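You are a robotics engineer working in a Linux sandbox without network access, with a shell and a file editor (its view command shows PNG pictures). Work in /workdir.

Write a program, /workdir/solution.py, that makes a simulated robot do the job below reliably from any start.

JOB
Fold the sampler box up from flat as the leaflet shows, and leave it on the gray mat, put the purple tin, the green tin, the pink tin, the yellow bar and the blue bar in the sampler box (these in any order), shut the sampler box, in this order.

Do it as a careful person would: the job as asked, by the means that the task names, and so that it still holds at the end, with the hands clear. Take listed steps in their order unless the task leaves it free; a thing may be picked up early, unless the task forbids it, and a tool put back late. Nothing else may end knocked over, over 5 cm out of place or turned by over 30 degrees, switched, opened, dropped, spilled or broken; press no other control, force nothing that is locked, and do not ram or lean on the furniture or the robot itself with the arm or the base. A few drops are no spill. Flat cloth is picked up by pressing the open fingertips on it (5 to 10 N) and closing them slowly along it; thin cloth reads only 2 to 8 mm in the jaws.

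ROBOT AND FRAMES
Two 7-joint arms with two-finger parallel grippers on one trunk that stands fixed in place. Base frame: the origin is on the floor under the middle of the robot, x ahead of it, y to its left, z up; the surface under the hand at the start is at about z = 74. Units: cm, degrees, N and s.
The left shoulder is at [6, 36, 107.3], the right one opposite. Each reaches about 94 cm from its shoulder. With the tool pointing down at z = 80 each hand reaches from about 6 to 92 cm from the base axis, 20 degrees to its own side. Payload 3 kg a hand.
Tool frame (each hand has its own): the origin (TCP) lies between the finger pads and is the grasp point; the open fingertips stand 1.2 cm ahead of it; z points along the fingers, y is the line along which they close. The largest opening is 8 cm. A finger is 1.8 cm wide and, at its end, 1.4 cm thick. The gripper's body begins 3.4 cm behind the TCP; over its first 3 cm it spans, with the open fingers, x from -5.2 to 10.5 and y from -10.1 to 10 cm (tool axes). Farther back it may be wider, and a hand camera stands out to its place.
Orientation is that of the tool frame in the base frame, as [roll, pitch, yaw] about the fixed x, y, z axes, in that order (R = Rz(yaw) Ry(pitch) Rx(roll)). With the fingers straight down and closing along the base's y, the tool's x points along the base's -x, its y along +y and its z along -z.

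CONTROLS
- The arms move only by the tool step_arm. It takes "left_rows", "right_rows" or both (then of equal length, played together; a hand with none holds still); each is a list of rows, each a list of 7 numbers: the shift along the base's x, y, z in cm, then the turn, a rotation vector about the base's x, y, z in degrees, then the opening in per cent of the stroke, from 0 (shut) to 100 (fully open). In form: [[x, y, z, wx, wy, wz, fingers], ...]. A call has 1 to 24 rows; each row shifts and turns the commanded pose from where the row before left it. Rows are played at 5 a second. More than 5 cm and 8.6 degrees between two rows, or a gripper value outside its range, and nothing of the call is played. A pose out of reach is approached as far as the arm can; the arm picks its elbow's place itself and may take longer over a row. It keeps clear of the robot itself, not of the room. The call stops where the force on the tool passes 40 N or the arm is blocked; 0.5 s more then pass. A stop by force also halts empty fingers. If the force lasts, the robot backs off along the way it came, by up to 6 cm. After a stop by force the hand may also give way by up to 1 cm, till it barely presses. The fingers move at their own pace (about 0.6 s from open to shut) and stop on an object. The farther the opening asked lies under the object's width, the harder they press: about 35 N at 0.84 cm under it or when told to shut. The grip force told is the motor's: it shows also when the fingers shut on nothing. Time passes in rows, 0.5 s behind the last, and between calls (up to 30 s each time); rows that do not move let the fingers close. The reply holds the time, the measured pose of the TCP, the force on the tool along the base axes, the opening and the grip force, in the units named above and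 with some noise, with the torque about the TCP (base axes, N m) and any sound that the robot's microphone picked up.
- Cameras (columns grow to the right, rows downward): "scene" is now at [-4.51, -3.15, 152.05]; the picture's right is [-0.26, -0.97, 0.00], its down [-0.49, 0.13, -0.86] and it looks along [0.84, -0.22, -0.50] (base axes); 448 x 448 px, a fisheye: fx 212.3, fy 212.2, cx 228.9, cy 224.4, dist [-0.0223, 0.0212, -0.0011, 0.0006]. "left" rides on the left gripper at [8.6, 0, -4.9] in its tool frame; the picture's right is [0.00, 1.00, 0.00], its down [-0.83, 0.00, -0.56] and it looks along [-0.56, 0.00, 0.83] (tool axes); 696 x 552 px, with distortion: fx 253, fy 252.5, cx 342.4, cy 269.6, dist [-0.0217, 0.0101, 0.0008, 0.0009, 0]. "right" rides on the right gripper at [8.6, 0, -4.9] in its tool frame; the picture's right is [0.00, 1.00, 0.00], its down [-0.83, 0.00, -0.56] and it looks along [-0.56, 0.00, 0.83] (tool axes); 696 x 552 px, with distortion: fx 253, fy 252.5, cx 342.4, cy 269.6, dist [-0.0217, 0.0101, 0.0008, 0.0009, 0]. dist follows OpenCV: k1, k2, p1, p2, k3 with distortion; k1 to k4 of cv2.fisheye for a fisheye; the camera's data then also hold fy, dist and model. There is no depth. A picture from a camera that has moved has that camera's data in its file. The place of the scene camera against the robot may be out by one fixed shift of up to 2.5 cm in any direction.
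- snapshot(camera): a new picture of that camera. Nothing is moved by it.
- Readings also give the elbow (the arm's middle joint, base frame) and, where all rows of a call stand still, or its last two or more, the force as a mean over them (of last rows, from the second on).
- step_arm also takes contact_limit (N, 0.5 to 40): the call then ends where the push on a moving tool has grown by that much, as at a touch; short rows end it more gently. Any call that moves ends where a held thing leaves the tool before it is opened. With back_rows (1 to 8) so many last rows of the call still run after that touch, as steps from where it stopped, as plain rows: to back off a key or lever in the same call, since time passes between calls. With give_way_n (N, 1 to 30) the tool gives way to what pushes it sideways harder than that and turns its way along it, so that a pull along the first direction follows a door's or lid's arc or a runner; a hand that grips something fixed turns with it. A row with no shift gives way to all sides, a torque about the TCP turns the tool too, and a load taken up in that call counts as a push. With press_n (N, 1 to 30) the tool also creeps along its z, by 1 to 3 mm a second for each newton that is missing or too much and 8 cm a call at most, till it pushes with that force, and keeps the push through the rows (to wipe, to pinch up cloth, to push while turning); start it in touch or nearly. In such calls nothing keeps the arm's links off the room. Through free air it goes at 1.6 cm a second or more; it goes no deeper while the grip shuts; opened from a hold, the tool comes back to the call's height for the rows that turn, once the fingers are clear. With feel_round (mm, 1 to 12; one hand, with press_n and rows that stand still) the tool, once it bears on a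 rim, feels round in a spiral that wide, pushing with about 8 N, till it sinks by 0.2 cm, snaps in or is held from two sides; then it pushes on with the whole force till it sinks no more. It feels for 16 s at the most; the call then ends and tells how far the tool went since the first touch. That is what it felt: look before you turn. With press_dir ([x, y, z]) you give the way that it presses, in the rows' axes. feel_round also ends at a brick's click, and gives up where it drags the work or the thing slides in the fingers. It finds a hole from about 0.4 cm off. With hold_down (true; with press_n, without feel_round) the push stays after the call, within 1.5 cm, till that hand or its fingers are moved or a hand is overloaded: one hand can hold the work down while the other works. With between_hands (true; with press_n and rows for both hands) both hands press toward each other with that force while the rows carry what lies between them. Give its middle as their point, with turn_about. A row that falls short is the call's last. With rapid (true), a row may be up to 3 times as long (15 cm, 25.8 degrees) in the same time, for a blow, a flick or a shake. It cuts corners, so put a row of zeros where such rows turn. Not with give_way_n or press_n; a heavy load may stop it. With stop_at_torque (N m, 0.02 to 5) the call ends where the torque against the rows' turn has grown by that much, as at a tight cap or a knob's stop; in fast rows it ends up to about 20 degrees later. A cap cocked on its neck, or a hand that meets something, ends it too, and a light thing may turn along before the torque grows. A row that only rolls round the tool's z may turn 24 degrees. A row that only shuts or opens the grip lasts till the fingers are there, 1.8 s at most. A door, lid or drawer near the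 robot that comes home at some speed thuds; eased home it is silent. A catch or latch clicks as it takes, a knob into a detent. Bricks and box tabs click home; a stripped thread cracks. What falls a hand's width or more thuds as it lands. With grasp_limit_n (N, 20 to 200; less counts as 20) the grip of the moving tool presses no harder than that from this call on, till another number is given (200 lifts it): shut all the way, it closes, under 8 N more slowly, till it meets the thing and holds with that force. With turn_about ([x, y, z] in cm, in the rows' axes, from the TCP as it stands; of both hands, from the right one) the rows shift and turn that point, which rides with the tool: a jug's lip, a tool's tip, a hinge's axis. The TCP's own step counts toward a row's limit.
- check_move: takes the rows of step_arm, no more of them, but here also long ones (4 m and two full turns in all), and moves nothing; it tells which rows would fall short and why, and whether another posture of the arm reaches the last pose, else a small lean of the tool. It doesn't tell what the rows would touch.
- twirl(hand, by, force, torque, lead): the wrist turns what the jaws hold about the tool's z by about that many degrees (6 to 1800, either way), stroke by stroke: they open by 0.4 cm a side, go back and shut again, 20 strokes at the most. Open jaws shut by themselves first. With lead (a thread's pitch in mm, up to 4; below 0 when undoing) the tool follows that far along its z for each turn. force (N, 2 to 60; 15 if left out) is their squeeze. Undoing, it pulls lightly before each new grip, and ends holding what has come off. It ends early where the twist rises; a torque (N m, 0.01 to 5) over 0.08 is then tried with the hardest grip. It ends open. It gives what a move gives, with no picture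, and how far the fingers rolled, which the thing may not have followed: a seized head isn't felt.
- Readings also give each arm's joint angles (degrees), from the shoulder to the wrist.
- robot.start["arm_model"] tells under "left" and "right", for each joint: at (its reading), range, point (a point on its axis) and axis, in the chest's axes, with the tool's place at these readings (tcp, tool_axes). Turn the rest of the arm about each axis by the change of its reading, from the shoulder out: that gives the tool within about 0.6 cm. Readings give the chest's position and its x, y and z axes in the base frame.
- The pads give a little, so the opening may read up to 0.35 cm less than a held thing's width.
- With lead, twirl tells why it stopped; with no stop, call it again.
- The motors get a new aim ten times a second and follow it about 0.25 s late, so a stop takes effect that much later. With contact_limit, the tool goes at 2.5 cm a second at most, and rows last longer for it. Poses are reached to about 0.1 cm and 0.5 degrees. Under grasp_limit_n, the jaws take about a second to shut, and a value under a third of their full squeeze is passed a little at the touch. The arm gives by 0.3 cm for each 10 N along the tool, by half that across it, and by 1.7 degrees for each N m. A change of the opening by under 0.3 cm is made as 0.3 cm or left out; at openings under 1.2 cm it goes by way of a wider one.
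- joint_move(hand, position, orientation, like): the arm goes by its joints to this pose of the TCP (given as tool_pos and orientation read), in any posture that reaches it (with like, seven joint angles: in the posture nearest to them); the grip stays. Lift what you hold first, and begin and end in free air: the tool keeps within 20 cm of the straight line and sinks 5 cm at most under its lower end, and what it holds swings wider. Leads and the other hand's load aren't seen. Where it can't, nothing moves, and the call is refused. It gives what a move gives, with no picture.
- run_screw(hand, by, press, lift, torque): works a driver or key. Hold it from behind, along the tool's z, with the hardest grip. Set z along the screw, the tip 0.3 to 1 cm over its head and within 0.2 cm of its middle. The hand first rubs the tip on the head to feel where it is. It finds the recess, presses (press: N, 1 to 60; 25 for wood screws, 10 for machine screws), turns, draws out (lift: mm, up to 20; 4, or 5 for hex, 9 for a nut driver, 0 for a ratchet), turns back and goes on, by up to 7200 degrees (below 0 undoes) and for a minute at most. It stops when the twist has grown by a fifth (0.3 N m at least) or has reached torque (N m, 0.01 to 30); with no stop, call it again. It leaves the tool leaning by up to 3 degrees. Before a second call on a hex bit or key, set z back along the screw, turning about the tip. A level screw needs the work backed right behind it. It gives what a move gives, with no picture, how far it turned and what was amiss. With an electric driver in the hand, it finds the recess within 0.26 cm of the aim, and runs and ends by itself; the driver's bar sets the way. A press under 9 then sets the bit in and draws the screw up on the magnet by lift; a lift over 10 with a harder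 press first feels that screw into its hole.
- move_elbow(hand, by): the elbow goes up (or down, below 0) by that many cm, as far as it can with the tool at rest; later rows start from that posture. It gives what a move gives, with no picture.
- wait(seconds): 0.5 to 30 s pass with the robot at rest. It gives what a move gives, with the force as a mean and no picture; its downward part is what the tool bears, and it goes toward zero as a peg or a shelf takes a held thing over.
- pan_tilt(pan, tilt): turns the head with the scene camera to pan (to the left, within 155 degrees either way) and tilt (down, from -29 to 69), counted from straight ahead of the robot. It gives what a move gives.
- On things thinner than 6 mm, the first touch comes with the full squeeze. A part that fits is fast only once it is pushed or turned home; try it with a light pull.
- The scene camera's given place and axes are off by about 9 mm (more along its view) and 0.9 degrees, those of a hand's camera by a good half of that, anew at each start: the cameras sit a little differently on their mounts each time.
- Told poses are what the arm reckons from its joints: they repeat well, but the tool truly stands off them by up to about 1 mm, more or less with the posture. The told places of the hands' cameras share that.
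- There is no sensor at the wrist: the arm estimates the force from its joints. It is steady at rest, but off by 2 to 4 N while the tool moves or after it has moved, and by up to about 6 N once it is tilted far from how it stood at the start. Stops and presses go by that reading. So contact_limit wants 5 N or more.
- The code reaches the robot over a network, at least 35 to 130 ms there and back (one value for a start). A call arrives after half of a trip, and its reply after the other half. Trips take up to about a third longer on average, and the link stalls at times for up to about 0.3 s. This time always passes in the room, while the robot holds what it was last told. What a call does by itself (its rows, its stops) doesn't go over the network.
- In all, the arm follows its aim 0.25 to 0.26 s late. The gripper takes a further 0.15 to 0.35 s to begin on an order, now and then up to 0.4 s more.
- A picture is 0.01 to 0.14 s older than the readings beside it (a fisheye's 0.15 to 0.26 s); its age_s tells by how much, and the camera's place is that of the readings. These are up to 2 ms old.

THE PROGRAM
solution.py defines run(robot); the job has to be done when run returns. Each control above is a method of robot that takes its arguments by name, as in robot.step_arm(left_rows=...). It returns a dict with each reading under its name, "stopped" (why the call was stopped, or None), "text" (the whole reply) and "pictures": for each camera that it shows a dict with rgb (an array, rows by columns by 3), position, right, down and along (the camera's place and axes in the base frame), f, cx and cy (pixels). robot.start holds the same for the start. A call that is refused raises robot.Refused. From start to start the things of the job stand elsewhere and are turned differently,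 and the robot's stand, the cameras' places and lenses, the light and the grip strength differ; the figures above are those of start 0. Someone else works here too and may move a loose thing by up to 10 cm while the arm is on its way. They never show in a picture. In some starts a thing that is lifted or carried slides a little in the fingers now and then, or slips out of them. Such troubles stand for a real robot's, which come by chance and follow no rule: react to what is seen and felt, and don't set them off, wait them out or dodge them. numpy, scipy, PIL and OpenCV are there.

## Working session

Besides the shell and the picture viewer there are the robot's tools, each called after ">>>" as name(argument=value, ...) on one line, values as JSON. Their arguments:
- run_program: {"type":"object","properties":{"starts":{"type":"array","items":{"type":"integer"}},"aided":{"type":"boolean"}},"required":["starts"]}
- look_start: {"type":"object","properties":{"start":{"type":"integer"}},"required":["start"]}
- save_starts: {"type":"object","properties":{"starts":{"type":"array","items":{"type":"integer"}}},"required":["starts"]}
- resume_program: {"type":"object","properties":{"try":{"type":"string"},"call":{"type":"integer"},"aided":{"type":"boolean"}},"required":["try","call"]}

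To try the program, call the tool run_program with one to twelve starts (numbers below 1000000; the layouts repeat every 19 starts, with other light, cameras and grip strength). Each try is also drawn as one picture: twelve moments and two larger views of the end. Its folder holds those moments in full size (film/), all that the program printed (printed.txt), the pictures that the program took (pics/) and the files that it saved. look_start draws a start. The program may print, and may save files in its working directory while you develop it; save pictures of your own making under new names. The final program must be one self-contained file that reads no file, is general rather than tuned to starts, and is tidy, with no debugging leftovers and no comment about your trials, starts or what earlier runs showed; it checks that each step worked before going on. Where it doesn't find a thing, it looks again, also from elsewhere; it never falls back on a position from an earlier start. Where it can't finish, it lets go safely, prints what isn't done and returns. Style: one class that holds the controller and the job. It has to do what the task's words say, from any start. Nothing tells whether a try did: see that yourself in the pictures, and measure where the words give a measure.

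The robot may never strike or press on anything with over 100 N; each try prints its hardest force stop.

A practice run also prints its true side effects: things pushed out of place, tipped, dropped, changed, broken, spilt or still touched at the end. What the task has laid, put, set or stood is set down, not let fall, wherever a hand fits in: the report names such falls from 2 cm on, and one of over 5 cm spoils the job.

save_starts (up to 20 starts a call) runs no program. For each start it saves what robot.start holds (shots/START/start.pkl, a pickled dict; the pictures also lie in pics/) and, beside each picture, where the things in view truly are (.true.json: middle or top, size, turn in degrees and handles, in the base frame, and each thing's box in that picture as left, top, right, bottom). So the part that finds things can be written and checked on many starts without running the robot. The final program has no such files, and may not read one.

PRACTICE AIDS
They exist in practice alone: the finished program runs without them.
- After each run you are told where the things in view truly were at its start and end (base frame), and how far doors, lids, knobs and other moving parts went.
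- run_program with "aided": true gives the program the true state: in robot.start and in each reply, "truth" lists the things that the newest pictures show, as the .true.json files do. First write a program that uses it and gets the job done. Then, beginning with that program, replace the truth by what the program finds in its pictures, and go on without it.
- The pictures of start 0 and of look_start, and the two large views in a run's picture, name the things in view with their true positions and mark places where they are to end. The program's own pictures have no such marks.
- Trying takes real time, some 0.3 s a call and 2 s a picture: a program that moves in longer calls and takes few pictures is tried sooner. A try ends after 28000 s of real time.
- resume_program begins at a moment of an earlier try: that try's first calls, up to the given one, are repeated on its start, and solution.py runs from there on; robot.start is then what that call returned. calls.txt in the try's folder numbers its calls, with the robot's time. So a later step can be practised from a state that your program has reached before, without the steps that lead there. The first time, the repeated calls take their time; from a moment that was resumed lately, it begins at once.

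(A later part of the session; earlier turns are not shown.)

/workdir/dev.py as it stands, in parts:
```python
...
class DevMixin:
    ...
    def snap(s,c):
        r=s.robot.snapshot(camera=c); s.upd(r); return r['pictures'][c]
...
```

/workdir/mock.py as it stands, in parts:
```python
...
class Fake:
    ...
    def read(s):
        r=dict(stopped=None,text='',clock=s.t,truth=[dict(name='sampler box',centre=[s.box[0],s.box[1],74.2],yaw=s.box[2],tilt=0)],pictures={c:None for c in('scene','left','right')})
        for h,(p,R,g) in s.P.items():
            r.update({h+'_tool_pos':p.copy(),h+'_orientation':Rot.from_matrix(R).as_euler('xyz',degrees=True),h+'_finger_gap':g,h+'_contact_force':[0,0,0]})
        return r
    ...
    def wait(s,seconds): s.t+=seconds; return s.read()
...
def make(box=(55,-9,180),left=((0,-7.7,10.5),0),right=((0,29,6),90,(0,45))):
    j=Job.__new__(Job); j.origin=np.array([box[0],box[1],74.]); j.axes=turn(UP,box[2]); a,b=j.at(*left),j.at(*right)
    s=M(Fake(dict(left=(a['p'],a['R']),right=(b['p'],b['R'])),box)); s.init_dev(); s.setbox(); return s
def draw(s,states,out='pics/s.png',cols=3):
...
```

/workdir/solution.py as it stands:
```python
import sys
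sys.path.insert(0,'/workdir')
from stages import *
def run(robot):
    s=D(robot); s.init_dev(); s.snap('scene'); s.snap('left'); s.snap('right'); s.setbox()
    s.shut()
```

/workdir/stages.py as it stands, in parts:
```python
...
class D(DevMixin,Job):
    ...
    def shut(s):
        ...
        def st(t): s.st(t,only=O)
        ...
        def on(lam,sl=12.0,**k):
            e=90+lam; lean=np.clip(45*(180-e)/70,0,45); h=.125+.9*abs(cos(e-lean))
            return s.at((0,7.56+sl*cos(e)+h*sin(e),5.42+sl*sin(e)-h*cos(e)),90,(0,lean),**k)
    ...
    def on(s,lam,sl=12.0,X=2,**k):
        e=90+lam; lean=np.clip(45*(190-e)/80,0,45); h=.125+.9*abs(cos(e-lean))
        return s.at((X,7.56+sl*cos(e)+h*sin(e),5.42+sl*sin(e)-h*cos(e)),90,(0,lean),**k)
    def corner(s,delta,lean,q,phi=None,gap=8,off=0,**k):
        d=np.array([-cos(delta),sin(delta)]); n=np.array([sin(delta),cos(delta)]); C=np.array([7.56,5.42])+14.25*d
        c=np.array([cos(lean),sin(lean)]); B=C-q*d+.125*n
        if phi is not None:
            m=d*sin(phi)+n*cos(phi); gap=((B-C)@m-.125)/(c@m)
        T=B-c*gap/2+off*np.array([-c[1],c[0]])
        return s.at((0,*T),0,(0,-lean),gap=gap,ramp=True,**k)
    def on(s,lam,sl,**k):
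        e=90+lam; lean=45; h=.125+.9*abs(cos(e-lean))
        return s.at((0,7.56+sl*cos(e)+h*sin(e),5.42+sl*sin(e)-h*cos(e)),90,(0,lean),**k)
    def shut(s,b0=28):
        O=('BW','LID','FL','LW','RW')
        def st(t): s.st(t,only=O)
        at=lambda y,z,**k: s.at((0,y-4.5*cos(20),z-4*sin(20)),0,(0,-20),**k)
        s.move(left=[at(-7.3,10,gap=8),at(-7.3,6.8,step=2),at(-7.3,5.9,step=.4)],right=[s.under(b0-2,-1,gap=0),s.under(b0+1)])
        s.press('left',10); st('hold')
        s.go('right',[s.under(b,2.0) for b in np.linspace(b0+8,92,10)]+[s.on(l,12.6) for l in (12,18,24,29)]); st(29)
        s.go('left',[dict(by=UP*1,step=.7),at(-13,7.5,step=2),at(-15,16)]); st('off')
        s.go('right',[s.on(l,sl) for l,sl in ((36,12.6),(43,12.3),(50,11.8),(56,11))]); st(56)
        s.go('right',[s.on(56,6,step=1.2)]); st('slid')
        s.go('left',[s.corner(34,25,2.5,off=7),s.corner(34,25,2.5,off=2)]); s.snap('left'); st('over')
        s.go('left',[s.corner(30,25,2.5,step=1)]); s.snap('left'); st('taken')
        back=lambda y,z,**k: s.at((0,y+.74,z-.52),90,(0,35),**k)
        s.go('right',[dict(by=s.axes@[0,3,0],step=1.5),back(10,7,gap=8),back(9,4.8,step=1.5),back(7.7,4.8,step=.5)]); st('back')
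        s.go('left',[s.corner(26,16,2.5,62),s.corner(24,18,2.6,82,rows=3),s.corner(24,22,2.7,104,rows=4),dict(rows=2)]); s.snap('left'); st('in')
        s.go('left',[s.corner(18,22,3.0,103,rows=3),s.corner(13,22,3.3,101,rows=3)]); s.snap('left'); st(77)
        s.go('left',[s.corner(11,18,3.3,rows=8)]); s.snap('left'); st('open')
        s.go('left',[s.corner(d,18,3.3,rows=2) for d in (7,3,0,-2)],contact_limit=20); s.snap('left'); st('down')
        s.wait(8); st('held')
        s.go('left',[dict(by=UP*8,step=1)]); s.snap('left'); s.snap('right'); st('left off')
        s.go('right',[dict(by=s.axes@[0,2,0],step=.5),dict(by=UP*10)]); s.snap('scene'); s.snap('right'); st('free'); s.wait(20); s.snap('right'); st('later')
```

```bash
cd /workdir && python3 - <<'E'
t=open('stages.py').read()
a=t.index("    def corner("); b=t.index("    def on(s,lam,sl,**k)")
t=t[:a]+'''    def corner(s,delta,phi,gap=3.5,off=0,lean=20,**k):
        d=np.array([-cos(delta),sin(delta)]); n=np.array([sin(delta),cos(delta)]); C=np.array([7.56,5.42])+14.25*d
        c=np.array([cos(lean),sin(lean)]); m=d*sin(phi)+n*cos(phi)
        q=(.125*cos(phi)-.125-3.5*(c@m))/sin(phi)
        T=C-q*d+.125*n-c*gap/2+off*np.array([-c[1],c[0]])
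        return s.at((0,*T),0,(0,-lean),gap=gap,ramp=True,**k)
'''+t[b:]
a=t.index("        s.go('left',[s.corner(34,25,2.5,off=7)"); b=t.index("        back=lambda")
t=t[:a]+'''        s.go('left',[s.corner(34,80,off=6),s.corner(34,80,off=2)]); s.snap('left'); st('over')
        s.go('left',[s.corner(30,78,step=1)]); s.snap('left'); st('taken')
'''+t[b:]
a=t.index("        s.go('left',[s.corner(26,16,2.5,62)"); b=t.index("        s.wait(8); st('held')")
t=t[:a]+'''        s.go('left',[s.corner(26,88,rows=3),s.corner(25,106,rows=4),dict(rows=2)]); s.snap('left'); st('in')
        if s.T['sampler box lid flap']['now']<96: return
        s.go('left',[s.corner(18,104,rows=3),s.corner(13,101,rows=3)]); s.snap('left'); st(77)
        s.go('left',[s.corner(11,100,8,rows=8)]); s.snap('left'); st('open')
        s.go('left',[s.corner(d,100-(11-d),8,rows=2) for d in (7,3,0,-2)],contact_limit=20); s.snap('left'); st('down')
'''+t[b:]
open('stages.py','w').write(t)
E
python3 - <<'E'
from mock import *
s=make(); s.T['sampler box lid flap']={'now':100}; s.shut()
draw(s,{'over':(90,54,61),'taken':(90,60,78),'back':(90,60,78),'in':(90,65,106),77:(90,77,101),'down':(90,92,88)})
E
```

```text
hold      hand=99.0 wrist=45.6 left=48.0 right=43.9 dq=10.1 err=0.0 low=3.7 | L [  0.  -11.5   4.5] R [-0.  23.6  7.1] | q5,6 [ 7. 15.] [55. 50.]
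29        hand=6.0 wrist=27.7 left=99.0 right=39.4 dq=3.6 err=0.0 low=6.1 | L [  0.  -11.5   4.5] R [-0.   1.8 16.6] | q5,6 [ 7. 15.] [66. 41.]
off       hand=5.7 wrist=27.4 left=41.6 right=99.0 dq=4.4 err=0.0 low=5.8 | L [  0.  -19.2  14.6] R [-0.   1.8 16.6] | q5,6 [15. 27.] [66. 41.]
56        hand=10.4 wrist=31.0 left=99.0 right=43.2 dq=2.4 err=0.0 low=8.4 | L [  0.  -19.2  14.6] R [ 0.  -1.4 11.8] | q5,6 [15. 27.] [70. 34.]
slid      hand=11.6 wrist=32.1 left=99.0 right=44.4 dq=1.2 err=0.0 low=5.6 | L [  0.  -19.2  14.6] R [-0.   2.8  9. ] | q5,6 [15. 27.] [70. 35.]
over      hand=3.8 wrist=22.3 left=43.9 right=99.0 dq=5.5 err=0.0 low=14.8 | L [ 0.  -5.3 14. ] R [-0.   2.8  9. ] | q5,6 [ 3. 26.] [70. 35.]
taken     hand=1.7 wrist=21.2 left=55.0 right=99.0 dq=1.2 err=0.0 low=12.1 | L [ 0.  -5.  11.3] R [-0.   2.8  9. ] | q5,6 [ 1. 23.] [70. 35.]
back      hand=2.7 wrist=22.6 left=99.0 right=41.5 dq=4.7 err=0.0 low=2.9 | L [ 0.  -5.  11.3] R [-0.   8.4  4.3] | q5,6 [ 1. 23.] [61. 29.]
in        hand=6.1 wrist=24.8 left=54.6 right=99.0 dq=0.5 err=0.0 low=10.5 | L [ 0.  -4.2  9.7] R [-0.   8.4  4.3] | q5,6 [ 0. 22.] [61. 29.]
77        hand=5.4 wrist=24.8 left=52.2 right=99.0 dq=0.5 err=0.0 low=8.2 | L [ 0.  -4.9  7.4] R [-0.   8.4  4.3] | q5,6 [-0. 19.] [61. 29.]
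open      hand=5.5 wrist=25.2 left=50.5 right=99.0 dq=0.3 err=0.0 low=7.1 | L [ 0.  -7.1  6.3] R [-0.   8.4  4.3] | q5,6 [-0. 18.] [61. 29.]
down      hand=6.8 wrist=26.9 left=48.2 right=99.0 dq=0.5 err=0.0 low=4.6 | L [ 0.  -7.3  3.8] R [-0.   8.4  4.3] | q5,6 [-1. 15.] [61. 29.]
held      hand=99.0 wrist=99.0 left=99.0 right=99.0 dq=0.0 err=0.0 low=99.0 | L [ 0.  -7.3  3.8] R [-0.   8.4  4.3] | q5,6 [-1. 15.] [61. 29.]
left off  hand=6.8 wrist=27.0 left=49.1 right=99.0 dq=1.3 err=0.0 low=5.6 | L [ 0.  -7.3 11.8] R [-0.   8.4  4.3] | q5,6 [ 2. 23.] [61. 29.]
free      hand=8.8 wrist=28.8 left=99.0 right=38.9 dq=5.3 err=0.0 low=2.9 | L [ 0.  -7.3 11.8] R [-0.  10.4 14.3] | q5,6 [ 2. 23.] [53. 39.]
later     hand=99.0 wrist=99.0 left=99.0 right=99.0 dq=0.0 err=0.0 low=99.0 | L [ 0.  -7.3 11.8] R [-0.  10.4 14.3] | q5,6 [ 2. 23.] [53. 39.]
```

View /workdir/pics/s.png

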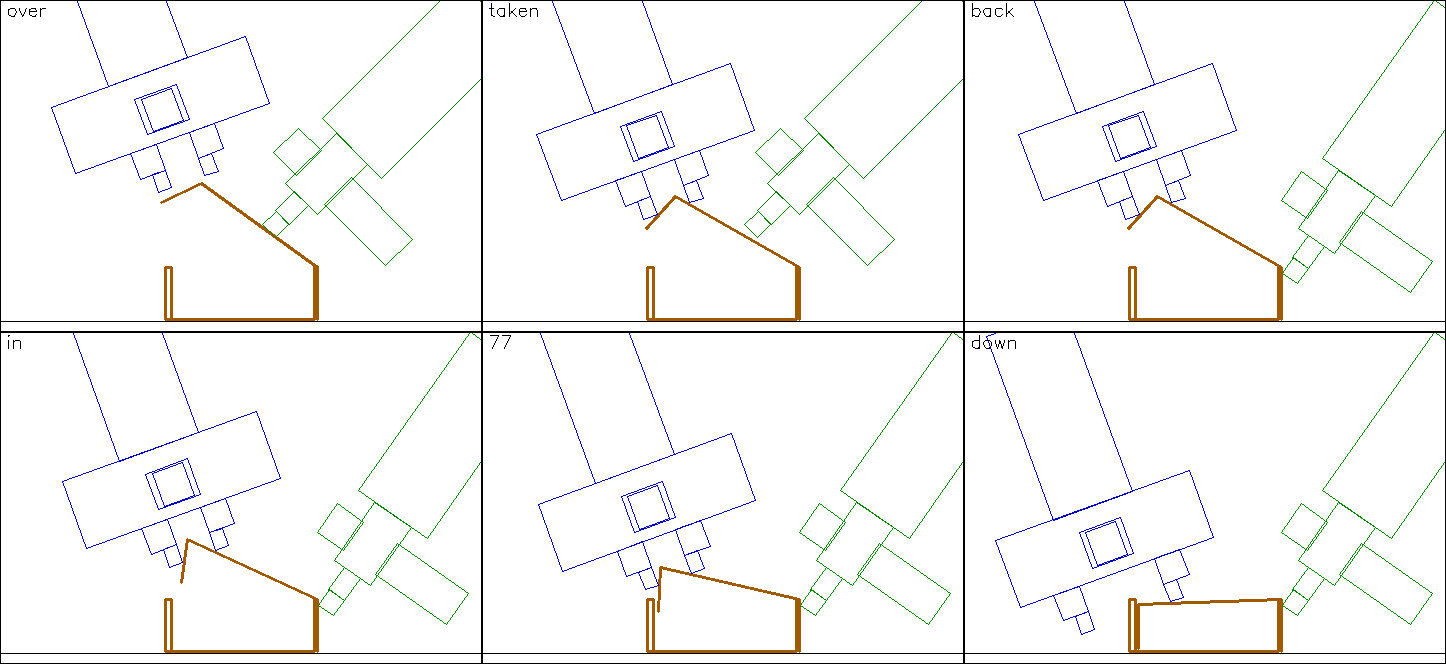

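>>> resume_program(try="043_start8", call=211, aided=true)

```text
start 8: the program ran to its end; ended at 483 s after 31 calls; force stops 0; side effects: none; picture: runs/045_start8/film.png
truly, at the start (base frame, cm): sampler box middle [58.5, -7.8, 74.2], turned 174.0 degrees; gray mat top [57.1, -6.0, 74.0], turned -90.0 degrees; purple tin middle [58.8, 23.8, 75.9], turned -125.0 degrees; sampler box inside top [58.5, -7.9, 74.3], turned 174.0 degrees; green tin middle [51.4, 29.0, 75.9], turned -125.0 degrees; pink tin middle [44.1, 34.1, 75.9], turned -125.0 degrees; yellow bar middle [59.9, 32.3, 75.9], turned -125.0 degrees; blue bar middle [51.7, 38.0, 75.9], turned -125.0 degrees; cream prep board middle [53.6, 32.0, 74.5], turned -125.0 degrees; sampler box back wall middle [57.3, -17.9, 74.2], turned to -0.0 degrees (shut 90.0, open 0.0); sampler box right side middle [46.8, -6.4, 74.2], turned to -0.0 degrees (shut 90.0, open 0.0); sampler box right back ear middle [45.7, -16.5, 74.2], turned to 0.0 degrees (shut 90.0, open 0.0); sampler box left side middle [70.2, -9.1, 74.2], turned to -0.0 degrees (shut 90.0, open 0.0); sampler box front wall middle [59.6, 2.4, 74.2], turned to -0.0 degrees (shut 90.0, open 0.0); sampler box left back ear middle [69.0, -19.2, 74.2], turned to 0.0 degrees (shut 90.0, open 0.0); sampler box lid middle [56.2, -27.6, 74.2], turned to 0.0 degrees (shut 90.0, open 0.0)
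truly, at the end (base frame, cm): sampler box middle [55.3, -9.1, 74.2], turned -178.0 degrees; sampler box wall top middle [55.0, -1.8, 79.4], turned to 89.1 degrees (shut 90.0, open 0.0); sampler box inner wall middle [55.0, -2.1, 76.8], turned to 90.1 degrees (shut 90.0, open 0.0); sampler box front wall middle [55.0, -1.5, 76.8], turned to 89.5 degrees (shut 90.0, open 0.0); sampler box lid flap middle [55.0, -2.5, 76.6], turned to 85.4 degrees (shut 90.0, open 0.0); sampler box lid middle [55.3, -9.7, 79.1], turned to 94.5 degrees (shut 90.0, open 0.0); sampler box right front ear middle [48.8, -2.0, 76.8], turned to 89.6 degrees (shut 90.0, open 0.0); sampler box back wall middle [55.5, -16.7, 76.8], turned to 87.8 degrees (shut 90.0, open 0.0); sampler box right back ear middle [49.2, -16.6, 76.8], turned to 89.6 degrees (shut 90.0, open 0.0); sampler box right lid wing middle [46.8, -9.7, 77.1], turned to 96.6 degrees (shut 90.0, open 0.0); sampler box right side middle [46.1, -9.4, 76.8], turned to 89.6 degrees (shut 90.0, open 0.0); sampler box left side middle [64.4, -8.8, 76.8], turned to 89.6 degrees (shut 90.0, open 0.0); box leaflet middle [85.1, -6.0, 87.3], turned -90.0 degrees; cream prep board middle [53.6, 32.0, 74.5], turned -125.0 degrees; guest towel middle [74.6, -55.2, 75.9], its own corners [[69.0, -44.3, 74.3], [67.4, -58.2, 75.9], [63.6, -66.2, 74.7], [76.5, -45.6, 79.0]], 33% lying open
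truly, parts that move: sampler box back wall turns from 90 (shut) to 0 (open) degrees: -0 at the start, -0 to 90.6 on the way, 87.8 at the end; sampler box right side turns from 90 (shut) to 0 (open) degrees: -0 at the start, -0 to 89.6 on the way, 89.6 at the end; sampler box right back ear turns from 90 (shut) to 0 (open) degrees: 0 at the start, 0 to 95.7 on the way, 89.6 at the end; sampler box left side turns from 90 (shut) to 0 (open) degrees: -0 at the start, -0 to 89.6 on the way, 89.6 at the end; sampler box front wall turns from 90 (shut) to 0 (open) degrees: -0 at the start, -0 to 89.5 on the way, 89.5 at the end; sampler box left back ear turns from 90 (shut) to 0 (open) degrees: 0 at the start, 0 to 94.2 on the way, 94.2 at the end; sampler box lid turns from 90 (shut) to 0 (open) degrees: 0 at the start, -0.2 to 94.5 on the way, 94.5 at the end; sampler box lid flap turns from 90 (shut) to 0 (open) degrees: 60.8 at the start, 60.2 to 101.7 on the way, 85.4 at the end
hold t=426 box -0.1 0.0 0.2 y182 t0| L 0.0 -11.4 4.0 F 1 3 8 g8.0 | R 0.1 23.7 7.2 F 2 1 1 g0.0 | BW=31? LW=97 LID=-0 FL=61 RW=97
29 t=430 box -0.1 0.0 0.2 y182 t0| L 0.0 -11.4 4.0 F 2 2 10 g8.0 | R 0.0 1.7 16.6 F 3 2 1 g0.0 | BW=31? LW=97 LID=29 FL=61 RW=97
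off t=432 box -0.1 -0.2 0.2 y182 t0| L 0.1 -19.3 14.1 F -0 -0 -1 g8.0 | R -0.0 1.7 16.6 F 2 2 1 g0.0 | BW=91 LW=97 LID=28 FL=61 RW=97
56 t=433 box -0.1 -0.3 0.2 y182 t0| L 0.1 -19.3 14.1 F 0 -0 -0 g8.0 | R 0.0 -1.4 11.8 F 2 2 3 g0.0 | BW=91 LW=97 LID=55 FL=61 RW=97
slid t=435 box -0.1 -0.3 0.2 y182 t0| L 0.1 -19.3 14.1 F -0 -0 -0 g8.0 | R 0.1 2.8 9.1 F 1 1 2 g0.0 | BW=91 LW=97 LID=52 FL=60 RW=97
over t=436 box -0.1 -0.4 0.2 y182 t0| L 0.1 -5.3 14.0 F -1 2 -1 g5.2 | R 0.1 2.8 9.1 F 0 1 2 g0.0 | BW=91 LW=97 LID=51 FL=60 RW=97
taken t=438 box -0.1 -0.4 0.2 y182 t0| L -0.0 -5.1 11.3 F -1 -0 1 g3.5 | R 0.1 2.8 9.1 F 1 1 1 g0.0 | BW=86 LW=97 LID=65 FL=74 RW=97
back t=440 box -0.1 -0.4 0.2 y182 t0| L -0.0 -5.1 11.3 F -2 0 0 g3.5 | R -0.0 8.4 4.3 F 1 2 1 g8.0 | BW=86 LW=97? LID=65 FL=74 RW=97
in t=443 box -0.1 -0.3 0.2 y182 t0| L -0.1 -4.3 9.7 F -2 -2 1 g3.5 | R -0.0 8.5 4.3 F 2 4 1 g8.0 | BW=86 LW=97? LID=70 FL=102 RW=97?
77 t=444 box -0.1 -0.2 0.2 y182 t0| L -0.0 -4.8 7.4 F -2 -2 2 g3.5 | R -0.0 8.5 4.3 F 2 4 1 g8.0 | BW=87 LW=97? LID=80 FL=98 RW=97?
open t=447 box -0.1 -0.5 0.2 y182 t0| L -0.0 -7.0 6.3 F -2 1 1 g8.0 | R -0.0 8.4 4.3 F 2 2 1 g8.0 | BW=87 LW=97? LID=82 FL=93 RW=97
down t=449 box -0.1 -0.5 0.2 y182 t0| L 0.0 -7.3 3.8 F -2 2 3 g8.0 | R -0.0 8.4 4.3 F 2 2 1 g8.0 | BW=88 LW=97? LID=94 FL=86 RW=97
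held t=458 box -0.1 -0.5 0.2 y182 t0| L 0.0 -7.3 3.8 F -2 2 2 g8.0 | R -0.0 8.4 4.3 F 2 2 1 g8.0 | BW=88 LW=97? LID=94 FL=85 RW=97
left off t=460 box -0.1 -0.5 0.2 y182 t0| L 0.0 -7.3 11.7 F -2 -0 -0 g8.0 | R -0.0 8.4 4.3 F 1 2 1 g8.0 | BW=88 LW=97? LID=94 FL=85 RW=97
free t=462 box -0.1 -0.5 0.2 y182 t0| L -0.0 -7.3 11.8 F -2 -0 -0 g8.0 | R -0.0 10.4 14.3 F 2 1 1 g8.0 | BW=88 LW=97? LID=94 FL=85 RW=97
later t=483 box -0.1 -0.5 0.2 y182 t0| L -0.0 -7.3 11.8 F -2 -0 -0 g8.0 | R -0.0 10.4 14.2 F 2 1 2 g8.0 | BW=88 LW=97? LID=94 FL=85 RW=97
```

View /workdir/runs/045_start8/film.png

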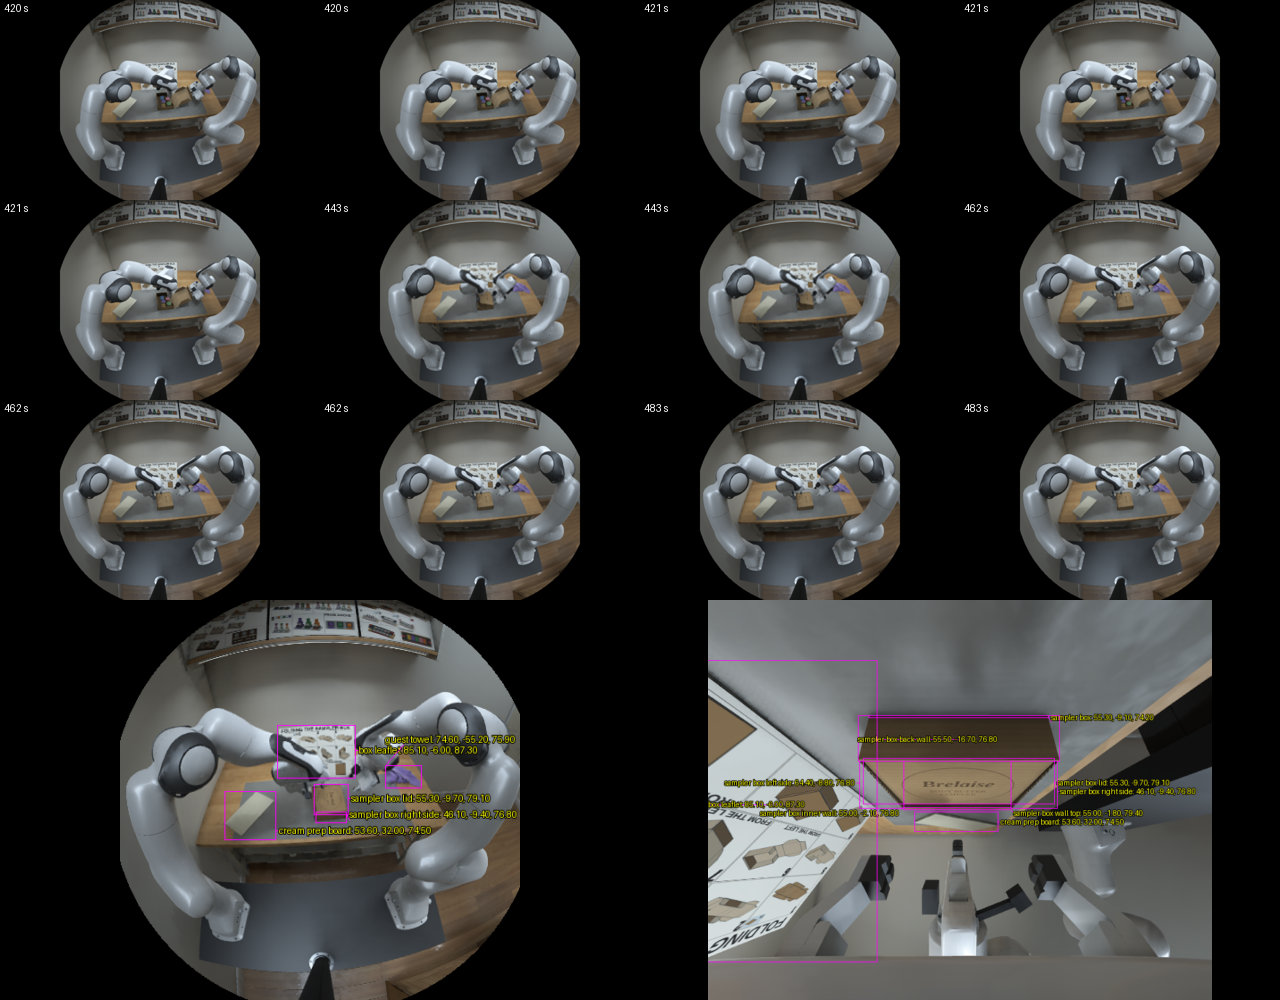

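```bash
cd /workdir
cp stages.py stages_045.py; for r in 031 032 033 034 035; do echo == $r; cat runs/${r}_start8/solution.py | tail -n +4; done; cat runs/034_start8/printed.txt
```

```text
== 031
def run(robot):
    s=D(robot); s.init_dev(); s.snap('scene'); s.snap('left'); s.setbox()
    O=('FW','WT','IW','LFE','RFE','RS','LS'); X=5.8
    def st(t): s.st(t,hands=['left'],only=O)
    Y=np.array([0,1.,0])
    lead=lambda y,z,g,lean,**k: s.at((X,-7.56-y,z),0,(0,-lean),back=(Y,FINGER+g/2),gap=g,ramp=True,**k)
    trail=lambda y,z,g,lean,**k: s.at((X,-7.56-y,z),0,(0,-lean),back=(-Y,FINGER+g/2),gap=g,ramp=True,**k)
    pads=lambda a,b,z,lean=0,**k: s.at((X,-7.56-(a+b)/2,z),0,(0,-lean),gap=b-a,ramp=True,**k)
    s.go('left',[dict(gap=.7,rows=4)])
    for w in [lead(2.5,9.1,.7,10,step=.7),lead(-.5,9.3,.7,22,step=.7),lead(-2.6,9.0,.7,35,step=.7)]+[trail(y,z,.7,35,step=.25) for y,z in((-.9,6.7),(-1.35,6.1),(-1.6,5.5),(-1.7,5.0),(-1.6,4.5))]:
        s.go('left',[w]); st('a')
    s.wait(4); st('held')
    for w in [trail(-1.3,6.6,.7,30,step=.5),lead(-3.8,7.4,1.5,10,step=.5),lead(-4.4,6.8,6,10,rows=4),lead(-5.0,5.4,6,10,step=.5),lead(-4.8,4.2,4.5,10,step=.5),pads(-2.4,.3,2.8,8,rows=4),pads(-1.4,.15,2.4,4,rows=4),pads(-.7,.15,2.2,0,rows=4)]:
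        s.go('left',[w]); st('b')
    s.go('left',[dict(gap=0,rows=6)],grasp_limit_n=25); st('shut')
    s.go('left',[dict(gap=4,rows=4)]); st('open')
== 032
def run(robot):
    s=D(robot); s.init_dev(); s.snap('scene'); s.snap('left'); s.setbox()
    O=('FW','WT','IW','LFE','RFE','RS','LS'); X=5.8
    def st(t): s.st(t,hands=['left'],only=O)
    Y=np.array([0,1.,0])
    lead=lambda y,z,g,lean,**k: s.at((X,-7.56-y,z),0,(0,-lean),back=(Y,FINGER+g/2),gap=g,ramp=True,**k)
    trail=lambda y,z,g,lean,**k: s.at((X,-7.56-y,z),0,(0,-lean),back=(-Y,FINGER+g/2),gap=g,ramp=True,**k)
    pads=lambda a,b,z,lean=0,**k: s.at((X,-7.56-(a+b)/2,z),0,(0,-lean),gap=b-a,ramp=True,**k)
    s.jaw['left']=.7
    for lean in (35,25,15):
        r=robot.check_move(left_rows=np.array(s.rows('left',[trail(-1.35,6.1,.7,lean)])).tolist()); print(lean,r['text'][:400])
    s.aim={}
    X=7.0
    for w in [trail(y,z,.7,35,step=.25) for y,z in((-.9,6.7),(-1.25,6.1),(-1.4,5.6))]:
        s.go('left',[w],onward=True); st('a')
    s.go('right',[dict(by=UP*1.5,step=.5),s.at((0,13,6),90,step=2)]); st('off')
    for w in [trail(y,z,.7,35,step=.25) for y,z in((-1.45,5.2),(-1.45,4.9),(-1.45,4.6),(-1.45,4.4))]:
        s.go('left',[w],onward=True); st('b')
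        if s.now['left_contact_force'][2]>27: break
    s.snap('right')
    s.wait(4); st('held')
== 033
def run(robot):
    s=D(robot); s.init_dev(); s.snap('scene'); s.snap('left'); s.snap('right'); s.setbox()
    O=('FW','WT','IW','LFE','RFE','RS','LS'); X=5.8
    def st(t): s.st(t,hands=['left'],only=O)
    Y=np.array([0,1.,0])
    trail=lambda y,z,g,lean,**k: s.at((X,-7.56-y,z),0,(0,-lean),back=(-Y,FINGER+g/2),gap=g,ramp=True,**k)
    pads=lambda a,b,z,lean=0,**k: s.at((X,-7.56-(a+b)/2,z),0,(0,-lean),gap=b-a,ramp=True,**k)
    s.jaw['left']=.7
    s.go('right',[s.at((0,16,5),90,(0,15),gap=8),s.at((0,16,1.3),90,(0,15),step=2),s.at((0,16,.7),90,(0,15),step=.4)]); s.press('right',15); st('hold')
    for w in [trail(-1.5,6.0,.7,35,step=.3),pads(-3.9,-3.2,6.5,0,step=.5),pads(-4.2,.7,6.6,0,rows=5),pads(-4.2,.5,5.4,step=.5),pads(-3.8,.25,3.9,step=.5),pads(-2.6,.2,2.7,step=.5),pads(-1.5,.2,2.3,step=.3),pads(-.75,.15,2.1,rows=3)]:
        s.go('left',[w],onward=True); st('b')
    s.go('left',[dict(gap=0,rows=6)],grasp_limit_n=25); st('shut')
    for i in range(3):
        s.go('left',[dict(by=-UP*.3,rows=3)],onward=True); st('down')
    s.go('left',[dict(gap=4,rows=4)]); st('open')
    s.go('left',[dict(by=UP*7,step=2)]); st('up'); s.snap('left'); s.snap('right'); s.wait(5); st('later')
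== 034
def run(robot):
    s=D(robot); s.init_dev(); s.snap('scene'); s.snap('left'); s.snap('right'); s.setbox()
    O=('FW','WT','IW','LFE','RFE','RS','LS'); X=5.8
    def st(t): s.st(t,hands=['left'],only=O)
    Y=np.array([0,1.,0])
    trail=lambda y,z,g,lean,**k: s.at((X,-7.56-y,z),0,(0,-lean),back=(-Y,FINGER+g/2),gap=g,ramp=True,**k)
    pads=lambda a,b,z,lean=0,**k: s.at((X,-7.56-(a+b)/2,z),0,(0,-lean),gap=b-a,ramp=True,**k)
    s.jaw['left']=.7
    s.go('right',[s.at((0,16,5),90,(0,15),gap=8),s.at((0,16,1.3),90,(0,15),step=2),s.at((0,16,.7),90,(0,15),step=.4)]); s.press('right',15); st('hold')
    for w in [trail(-1.5,6.2,.7,35,step=.3),pads(-3.9,-3.2,6.7,0,step=.5),pads(-4.1,3.5,6.7,0,rows=6),pads(-4.1,3.3,5.4,step=.5),pads(-3.9,2.2,4.3,step=.5),pads(-3.4,.9,3.4,step=.5),pads(-2.6,.3,2.7,step=.5),pads(-1.5,.2,2.3,step=.3),pads(-.75,.15,2.1,rows=3)]:
        ok=s.go('left',[w],onward=True,contact_limit=20); st('b')
        if not ok: return
    s.go('left',[dict(gap=0,rows=6)],grasp_limit_n=25); st('shut')
    for i in range(3):
        s.go('left',[dict(by=-UP*.3,rows=3)],onward=True); st('down')
    s.go('left',[dict(gap=4,rows=4)]); st('open')
    s.go('left',[dict(by=UP*7,step=2)]); st('up'); s.snap('left'); s.snap('right'); s.wait(5); st('later')
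== 035
def run(robot):
    s=D(robot); s.init_dev(); s.snap('scene'); s.snap('left'); s.snap('right'); s.setbox()
    O=('FW','WT','IW','LFE','RFE','RS','LS')
    def st(t): s.st(t,hands=['left'],only=O)
    s.go('right',[dict(by=UP*4,step=2),s.at((0,28,10),90)])
    s.go('left',[s.at((0,-7.3,7),0,gap=4),s.at((0,-7.3,1.8),0,step=2),s.at((0,-7.3,1.2),0,step=.3)]); st('pre')
    s.go('left',[dict(rows=10)],press_n=28,press_dir=[0,0,-1]); st('seat')
    s.go('left',[dict(by=UP*1.5,step=.7),dict(rows=3)]); st('up')
    s.go('left',[dict(gap=0,rows=6)],grasp_limit_n=20); st('shut')
    s.go('left',[dict(by=np.array([3,0,0.1]),step=1)]); st('moved'); s.setbox()
    s.go('left',[dict(gap=4,rows=4),dict(by=UP*8,step=2)]); st('up')
    s.lidparts()
hold t=214 box 0.0 0.0 0.2 y182 t0| L 6.0 -5.4 6.1 F -3 5 16 g0.5 | FW=88 IW=30 RFE=90 RS=90 WT=98
b t=216 box 0.0 0.0 0.2 y182 t0| L 5.9 -4.8 6.7 F -1 2 1 g0.6 | FW=88 IW=22 RFE=92 RS=87 WT=75
b t=218 box 0.0 0.0 0.2 y182 t0| L 5.8 -4.2 6.1 F 0 -0 3 g0.6 | FW=83 IW=24 RFE=90 RS=85 WT=69
b t=220 box 0.0 0.0 0.2 y182 t0| L 5.8 -7.4 6.2 F -1 1 3 g7.7 | FW=78 IW=27 RFE=88 RS=86 WT=70
b t=221 box 0.0 0.0 0.2 y182 t0| L 5.8 -7.3 5.0 F -0 -1 6 g7.4 | FW=77 IW=32 RFE=89 RS=90 WT=79
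b t=222 box 0.0 0.0 0.2 y182 t0| L 5.8 -6.8 3.9 F -2 2 8 g6.1 | FW=81 IW=61 RFE=92 RS=91 WT=62
b t=223 box 0.0 0.0 0.2 y182 t0| L 5.7 -6.5 2.9 F -2 4 3 g4.6 | FW=86 IW=68 RFE=90 RS=90 WT=68
b t=224 box 0.0 0.0 0.2 y182 t0| L 5.8 -6.5 2.1 F -1 2 2 g2.9 | FW=88 IW=64 RFE=90 RS=89 WT=89
b t=225 box 0.0 0.0 0.1 y182 t0| L 5.8 -6.8 1.9 F -1 6 4 g1.8 | FW=89 IW=73 RFE=90 RS=89 WT=91
b t=226 box -0.0 -0.1 0.1 y182 t0| L 5.8 -7.0 1.9 F -2 10 8 g1.4 | FW=89 IW=88 RFE=90 RS=89 WT=81
shut t=228 box -0.1 -0.1 0.2 y182 t0| L 5.8 -7.3 1.9 F 0 1 10 g0.8 | FW=90 IW=107 RFE=90 RS=88 WT=73
down t=229 box -0.1 -0.1 0.2 y182 t0| L 5.8 -7.3 1.9 F 2 -1 17 g0.8 | FW=90 IW=107 RFE=90 RS=89 WT=73
down t=230 box -0.1 -0.1 0.2 y182 t0| L 5.8 -7.3 1.9 F 4 -3 23 g0.8 | FW=90 IW=104 RFE=90 RS=89 WT=76
  SOUND heard: click, click
down t=232 box -0.1 -0.1 0.2 y182 t0| L 5.7 -7.3 1.8 F 6 -5 28 g0.8 | FW=90 IW=97 RFE=90 RS=89 WT=83
open t=235 box -0.1 0.0 0.2 y182 t0| L 5.7 -7.3 1.8 F -1 1 1 g4.0 | FW=90 IW=96 RFE=90 RS=89 WT=83
up t=236 box -0.1 0.0 0.2 y182 t0| L 5.8 -7.5 7.6 F -1 -1 0 g4.0 | FW=90 IW=96 RFE=90 RS=89 WT=83
later t=242 box -0.1 0.0 0.2 y182 t0| L 5.8 -7.5 7.7 F -1 -1 0 g4.0 | FW=90 IW=96 RFE=90 RS=89 WT=83
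```

```bash
cd /workdir && for r in 025 026 027 028; do echo == $r; cat runs/${r}_start8/solution.py | tail -n +4; head -12 runs/${r}_start8/printed.txt | cut -c1-170; done; cat runs/031_start8/printed.txt | head -10; cat runs/032_start8/printed.txt | tail -12
```

```text
== 025
def run(robot):
    s=D(robot); s.init_dev(); s.snap('scene'); s.snap('left'); s.setbox()
    u=heading(-90); O=('FW','WT','IW')
    at=lambda y,z,x=5,**k: s.at((x,-7.56-y,z),0,back=(-u,FINGER),**k)
    def st(t): s.st(t,hands=['left'],only=O)
    E=11.24
    for inter in (.6,.9):
        s.setbox()
        s.go('left',[at(E+.6,.6,step=.7),at(E+.6,.12,step=.25),at(E+.1,.12,step=.25),at(E-inter,.12,step=.35),at(E-inter-.05,1.0,step=.3)]); st('a%.1f'%inter)
        s.go('left',[at(E+.6,1.0,step=.7)]); st('rel')
    s.setbox()
    s.go('left',[at(E+.6,.6,step=.7),at(E+.6,.12,step=.25),at(E+.1,.12,step=.25),at(E-.8,.12,step=.35),at(E-.85,1.0,step=.3),at(E-1.0,2,step=.5),at(E-1.4,3,step=.5)]); st('one')
    s.go('left',[at(E+.6,3,step=.9),at(E+.6,.6,step=1)]); st('rel')
    s.go('left',[at(E+.6,.12,step=.25),at(E-.6,.12,step=.35),at(10.5*cos(15),10.5*sin(15)-.6,step=.5)]); st('15')
    for a in (30,45,60):
        s.go('left',[at(10.5*cos(a),10.5*sin(a)-.6,step=.6)]); st(a)
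    s.snap('left')
a0.6 t=162 box 0.0 0.0 0.2 y183 t0| L 5.0 -19.8 1.0 F -1 -6 1 g0.0 | FW=2 IW=2 WT=2
rel t=163 box 0.0 0.0 0.2 y183 t0| L 5.0 -20.5 1.1 F -2 1 1 g0.0 | FW=0 IW=1 WT=1
a0.9 t=166 box -0.1 0.4 0.2 y182 t0| L 4.9 -19.5 1.0 F -4 -6 1 g0.0 | FW=4 IW=2 WT=3
rel t=167 box -0.1 0.4 0.2 y182 t0| L 5.0 -20.6 1.0 F -2 0 0 g0.0 | FW=0 IW=1 WT=1
one t=171 box 0.0 0.1 0.2 y182 t0| L 5.0 -19.1 3.0 F 0 -8 0 g0.0 | FW=4 IW=13 WT=13
rel t=172 box 0.0 0.0 0.2 y182 t0| L 5.0 -20.5 0.6 F -1 0 1 g0.0 | FW=0 IW=0 WT=-0
15 t=175 box 0.0 0.0 0.2 y182 t0| L 5.0 -19.6 2.1 F -2 -10 0 g0.0 | FW=1 IW=9 WT=9
30 t=177 box 0.0 0.1 0.2 y182 t0| L 5.0 -17.8 4.7 F -2 -4 2 g0.0 | FW=1 IW=37 WT=15
45 t=178 box 0.0 0.0 0.2 y182 t0| L 5.0 -16.2 6.8 F -1 -0 -1 g0.0 | FW=0 IW=13 WT=0
60 t=180 box 0.0 0.0 0.2 y182 t0| L 5.1 -14.2 8.4 F -2 0 -0 g0.0 | FW=0 IW=13 WT=0
== 026
def run(robot):
    s=D(robot); s.init_dev(); s.snap('scene'); s.snap('left'); s.setbox()
    u=heading(-90); O=('FW','WT','IW','LFE','RFE')
    at=lambda y,z,g=0,lean=0,**k: s.at((5,-7.56-y,z),0,(0,-lean),back=(-u,FINGER+g/2),gap=g,ramp=True,**k)
    def st(t): s.st(t,hands=['left'],only=O)
    E=11.24
    s.go('left',[at(E+.6,8,step=2),at(E+.6,.7,step=2),at(E+.6,.3,step=.25),at(E-.6,.3,step=.35),at(10.55*cos(15),10.55*sin(15)-.8,step=.5)]); st('15')
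    for a in (30,45,60):
        s.go('left',[at(10.55*cos(a),10.55*sin(a)-.8,step=.6)]); st(a)
    for w in [at(2.5,8.7,0,step=.7),at(-.5,8.8,3,5,step=.9),at(-3,8.6,6,10,step=.9),at(-4.5,7.5,7,10,step=.7),at(-5.2,5.7,7,10,step=.6),at(-5.0,4.4,6,10,step=.5)]:
        s.go('left',[w]); st('f')
    s.snap('left')
15 t=184 box 0.0 0.0 0.2 y182 t0| L 5.0 -19.3 2.0 F -3 -2 0 g0.0 | FW=2 IW=21 RFE=89? WT=6
30 t=186 box 0.0 0.0 0.2 y182 t0| L 5.0 -18.0 4.4 F -2 -2 -1 g0.0 | FW=12 IW=28 RFE=89 WT=10
45 t=188 box 0.0 0.0 0.2 y182 t0| L 5.0 -16.4 6.7 F -1 -0 -0 g0.0 | FW=25 IW=30 RFE=89 WT=11
60 t=189 box -0.1 0.0 0.2 y182 t0| L 5.0 -14.3 8.4 F 0 -2 -1 g0.0 | FW=40 IW=30 RFE=89 WT=11
f t=191 box -0.1 0.0 0.2 y182 t0| L 5.0 -11.4 8.8 F -3 -1 3 g0.0 | FW=47 IW=44 RFE=89 WT=16
f t=192 box -0.1 0.0 0.2 y182 t0| L 5.0 -9.9 8.5 F -3 -2 1 g3.0 | FW=64 IW=52 RFE=89 WT=17
f t=193 box -0.1 0.0 0.2 y182 t0| L 5.1 -8.9 7.8 F -0 -1 2 g6.0 | FW=83 IW=48 RFE=89 WT=14
f t=195 box -0.1 0.0 0.2 y182 t0| L 5.0 -8.0 6.5 F -1 -3 0 g7.0 | FW=90 IW=55 RFE=90 WT=18
  !! hand clearance 0.7
f t=196 box -0.1 0.0 0.2 y182 t0| L 5.0 -7.1 5.0 F -3 -1 2 g7.0 | FW=90 IW=76 RFE=91 WT=21
  !! hand clearance 0.6
f t=197 box -0.1 0.0 0.2 y182 t0| L 5.0 -6.8 3.6 F -1 1 1 g6.0 | FW=90 IW=101 RFE=91 WT=19
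== 027
def run(robot):
    s=D(robot); s.init_dev(); s.snap('scene'); s.snap('left'); s.setbox()
    u=heading(-90); O=('FW','WT','IW','LFE','RFE')
    def st(t): s.st(t,hands=['left'],only=O)
    # pad positions: inner pad at y=a, outer pad at y=b
    at=lambda a,b,z,lean=0,**k: s.at((5,-7.56-(a+b)/2,z),0,(0,-lean),gap=b-a,ramp=True,**k)
    for w in [at(-3.4,.6,2.8,5,rows=4),at(-2.6,.2,2.6,0,rows=3),at(-1.8,.15,2.6,0,rows=3),at(-1.1,.15,2.6,0,rows=3),at(-.7,.15,2.6,0,rows=3)]:
        s.go('left',[w,dict(rows=2)]); st('f')
    s.go('left',[dict(gap=0,rows=5)],grasp_limit_n=30); st('shut'); print(s.now['text'][-600:])
    s.go('left',[dict(by=UP*-.5,step=.1)],contact_limit=25); st('down')
    s.go('left',[dict(gap=1.6,rows=4)]); st('open')
    s.go('left',[dict(gap=4,rows=4)]); st('open')
    s.snap('left')
  !! hand clearance 0.0
f t=199 box -0.0 -0.1 0.2 y182 t0| L 5.1 -6.2 2.8 F -2 4 1 g4.1 | FW=87 IW=118 RFE=89 WT=17
  !! hand clearance 0.0
f t=201 box -0.0 -0.1 0.2 y182 t0| L 5.0 -6.4 2.5 F -0 3 2 g2.8 | FW=90 IW=129 RFE=90 WT=16
  !! hand clearance 0.0
f t=202 box -0.0 -0.1 0.2 y182 t0| L 4.9 -6.7 2.6 F -2 5 2 g2.0 | FW=90 IW=132 RFE=90 WT=24
  !! hand clearance 0.0
f t=204 box 0.1 -0.2 0.2 y182 t0| L 5.0 -7.1 2.6 F -4 5 2 g1.4 | FW=90 IW=128 RFE=90 WT=38
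  !! hand clearance 0.0
f t=206 box 0.1 -0.2 0.2 y182 t0| L 5.0 -7.3 2.6 F -4 5 2 g0.9 | FW=90 IW=126 RFE=90 WT=49
  !! hand clearance 0.0
shut t=207 box 0.1 -0.2 0.2 y182 t0| L 5.0 -7.4 2.6 F -4 5 2 g0.7 | FW=90 IW=124 RFE=90 WT=55
== 028
def run(robot):
    s=D(robot); s.init_dev(); s.snap('scene'); s.snap('left'); s.setbox()
    u=heading(-90); O=('FW','WT','IW','LFE','RFE','RS','LS')
    def st(t): s.st(t,hands=['left'],only=O)
    at=lambda a,b,z,lean=0,**k: s.at((5,-7.56-(a+b)/2,z),0,(0,-lean),gap=b-a,ramp=True,**k)
    s.go('right',[dict(by=UP*8,step=2),s.at((0,16,12),90)]); st('off')
    s.go('left',[at(-1.1,.15,2.6,rows=5),dict(rows=2)]); st('near')
    for z in (1.6,1.2,.9,.6,.3,0):
        ok=s.go('left',[at(-1.1,.15,z,step=.25),dict(rows=2)]); st(z)
        if s.now['left_contact_force'][2]>24 or not ok: break
    s.go('left',[dict(gap=0,rows=6)],grasp_limit_n=30); st('shut')
    s.go('left',[dict(gap=4,rows=4)]); st('open')
    s.go('left',[dict(by=UP*6,step=1)]); st('up')
    s.snap('left'); s.snap('right'); st('end')
  !! hand clearance 0.2
off t=215 box -0.0 -0.6 0.2 y182 t0| L 4.9 -7.2 2.5 F -2 3 2 g4.0 | FW=88 IW=104 LFE=89 RFE=89 RS=88 WT=40
near t=218 box -0.0 -0.1 0.2 y182 t0| L 5.0 -7.1 2.6 F -1 2 1 g1.2 | FW=90 IW=123 LFE=90 RFE=90 RS=88 WT=48
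1.6 t=219 box -0.0 -0.1 0.2 y182 t0| L 5.0 -7.1 1.7 F -1 -1 5 g1.1 | FW=90 IW=123 LFE=90 RFE=90 RS=88 WT=50
1.2 t=221 box 0.0 0.0 0.2 y182 t0| L 5.0 -7.0 1.2 F -3 -0 5 g1.1 | FW=90 IW=123 LFE=90 RFE=90 RS=88 WT=52
0.9 t=222 box 0.0 0.0 0.2 y182 t0| L 5.0 -7.0 1.2 F -1 -1 12 g1.1 | FW=90 IW=122 LFE=90 RFE=90 RS=88 WT=52
0.6 t=224 box 0.0 0.0 0.2 y182 t0| L 5.0 -7.0 1.2 F 4 -4 26 g1.2 | FW=90 IW=116 LFE=90 RFE=90 RS=88 WT=58
shut t=226 box -0.1 0.3 0.2 y182 t0| L 4.9 -7.0 1.2 F 1 -3 24 g0.8 | FW=90 IW=120 LFE=90 RFE=90 RS=88 WT=60
open t=228 box 0.0 0.0 0.2 y182 t0| L 4.8 -6.9 1.3 F -1 1 4 g4.0 | FW=89 IW=109 LFE=90 RFE=90 RS=87 WT=48
up t=230 box 0.2 0.2 0.2 y183 t0| L 5.1 -7.2 6.1 F -1 2 1 g3.9 | FW=66 IW=77 LFE=88 RFE=88 RS=85 WT=33
end t=230 box 0.2 0.2 0.2 y183 t0| L 5.1 -7.2 6.1 F -1 2 1 g3.9 | FW=66 IW=77 LFE=87 RFE=87 RS=85 WT=33
a t=192 box 0.0 0.0 0.2 y182 t0| L 5.9 -11.8 8.8 F -0 -3 1 g0.6 | FW=55 IW=33 RFE=89 RS=88 WT=13
a t=194 box 0.0 0.0 0.2 y182 t0| L 5.8 -8.6 8.7 F 1 1 0 g0.6 | FW=75 IW=34 RFE=89 RS=88 WT=13
a t=195 box 0.0 0.0 0.2 y182 t0| L 5.8 -6.4 7.9 F -3 -0 2 g0.6 | FW=90 IW=30 RFE=90 RS=88 WT=11
a t=197 box 0.0 0.0 0.2 y182 t0| L 5.8 -6.0 7.8 F -3 -2 -0 g0.6 | FW=90 IW=32 RFE=91 RS=88 WT=14
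a t=199 box 0.0 0.0 0.2 y182 t0| L 5.8 -6.0 7.8 F -3 -1 0 g0.6 | FW=90 IW=32 RFE=91 RS=88 WT=13
a t=201 box 0.0 0.0 0.2 y182 t0| L 5.8 -6.0 7.8 F -5 -0 0 g0.6 | FW=90 IW=33 RFE=91 RS=88 WT=14
a t=204 box 0.0 0.0 0.2 y182 t0| L 5.8 -4.9 6.5 F -1 -10 15 g0.6 | FW=91 IW=24 RFE=106 RS=88 WT=71
  STOP stopped in row 5 (left hand): the force on the tool passed its limit at 44 N (the readings are from after the stop); the commanded pose is now the measured one
a t=205 box 0.0 0.0 0.2 y182 t0| L 5.8 -4.9 6.5 F -1 1 9 g0.6 | FW=91 IW=23 RFE=103 RS=88 WT=72
held t=210 box 0.0 0.0 0.2 y182 t0| L 5.8 -4.8 6.5 F -0 1 9 g0.6 | FW=91 IW=23 RFE=103 RS=88 WT=73
35 left hand would fall short: row 1 (row 1: the arm would meet the other arm; short by 1.0 cm and 0.0 degrees; no clear posture reaches the last pose from here; it does with the tool turned by [-15.0, -1.0, 0.0] degrees about the base axes)
25 left hand would fall short: row 1, 2 (row 1: the arm would meet the other arm; short by 0.7 cm and 3.0 degrees; no clear posture reaches the last pose from here; it does with the tool turned by [-11.0, 9.0, -4.0] degrees about the base axes)
15 left hand would fall short: row 1, 2, 3 (row 1: the arm would meet the other arm; short by 0.6 cm and 5.0 degrees; no clear posture reaches the last pose from here; it does with the tool turned by [-11.0, 10.0, -3.0] degrees about the base axes)
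a t=198 box 0.0 0.0 0.2 y182 t0| L 6.1 -6.2 7.9 F -2 -0 1 g0.6 | FW=90 IW=31 LS=88 RFE=90 RS=88 WT=12
a t=199 box 0.0 0.0 0.2 y182 t0| L 6.1 -5.8 7.4 F -3 1 4 g0.6 | FW=90 IW=38 LS=88 RFE=90 RS=88 WT=15
a t=200 box -0.0 -0.1 0.2 y182 t0| L 6.1 -5.7 7.2 F -2 -2 14 g0.5 | FW=90 IW=39 LS=88 RFE=91 RS=88 WT=18
off t=202 box 0.0 0.0 0.2 y182 t0| L 6.0 -5.7 7.2 F -2 -2 14 g0.5 | FW=90 IW=38 LS=88? RFE=91 RS=88 WT=20
b t=203 box 0.0 0.0 0.2 y182 t0| L 6.1 -5.6 7.0 F -1 0 20 g0.5 | FW=90 IW=37 LS=88? RFE=92 RS=88 WT=26
b t=205 box 0.0 0.0 0.2 y182 t0| L 6.1 -5.6 6.7 F -2 2 18 g0.5 | FW=88 IW=32 LS=88? RFE=92 RS=84 WT=57
b t=206 box 0.0 0.0 0.2 y182 t0| L 6.1 -5.6 6.5 F -1 3 22 g0.5 | FW=88 IW=29 LS=88? RFE=93 RS=86 WT=69
b t=206 box 0.0 0.0 0.2 y182 t0| L 6.1 -5.5 6.1 F -2 5 17 g0.5 | FW=88 IW=30 LS=88? RFE=90 RS=90 WT=98
held t=211 box -0.0 -0.1 0.2 y182 t0| L 6.0 -5.5 6.1 F -3 5 16 g0.5 | FW=88 IW=30 LFE=90 LS=88? RFE=90 RS=90 WT=98
```

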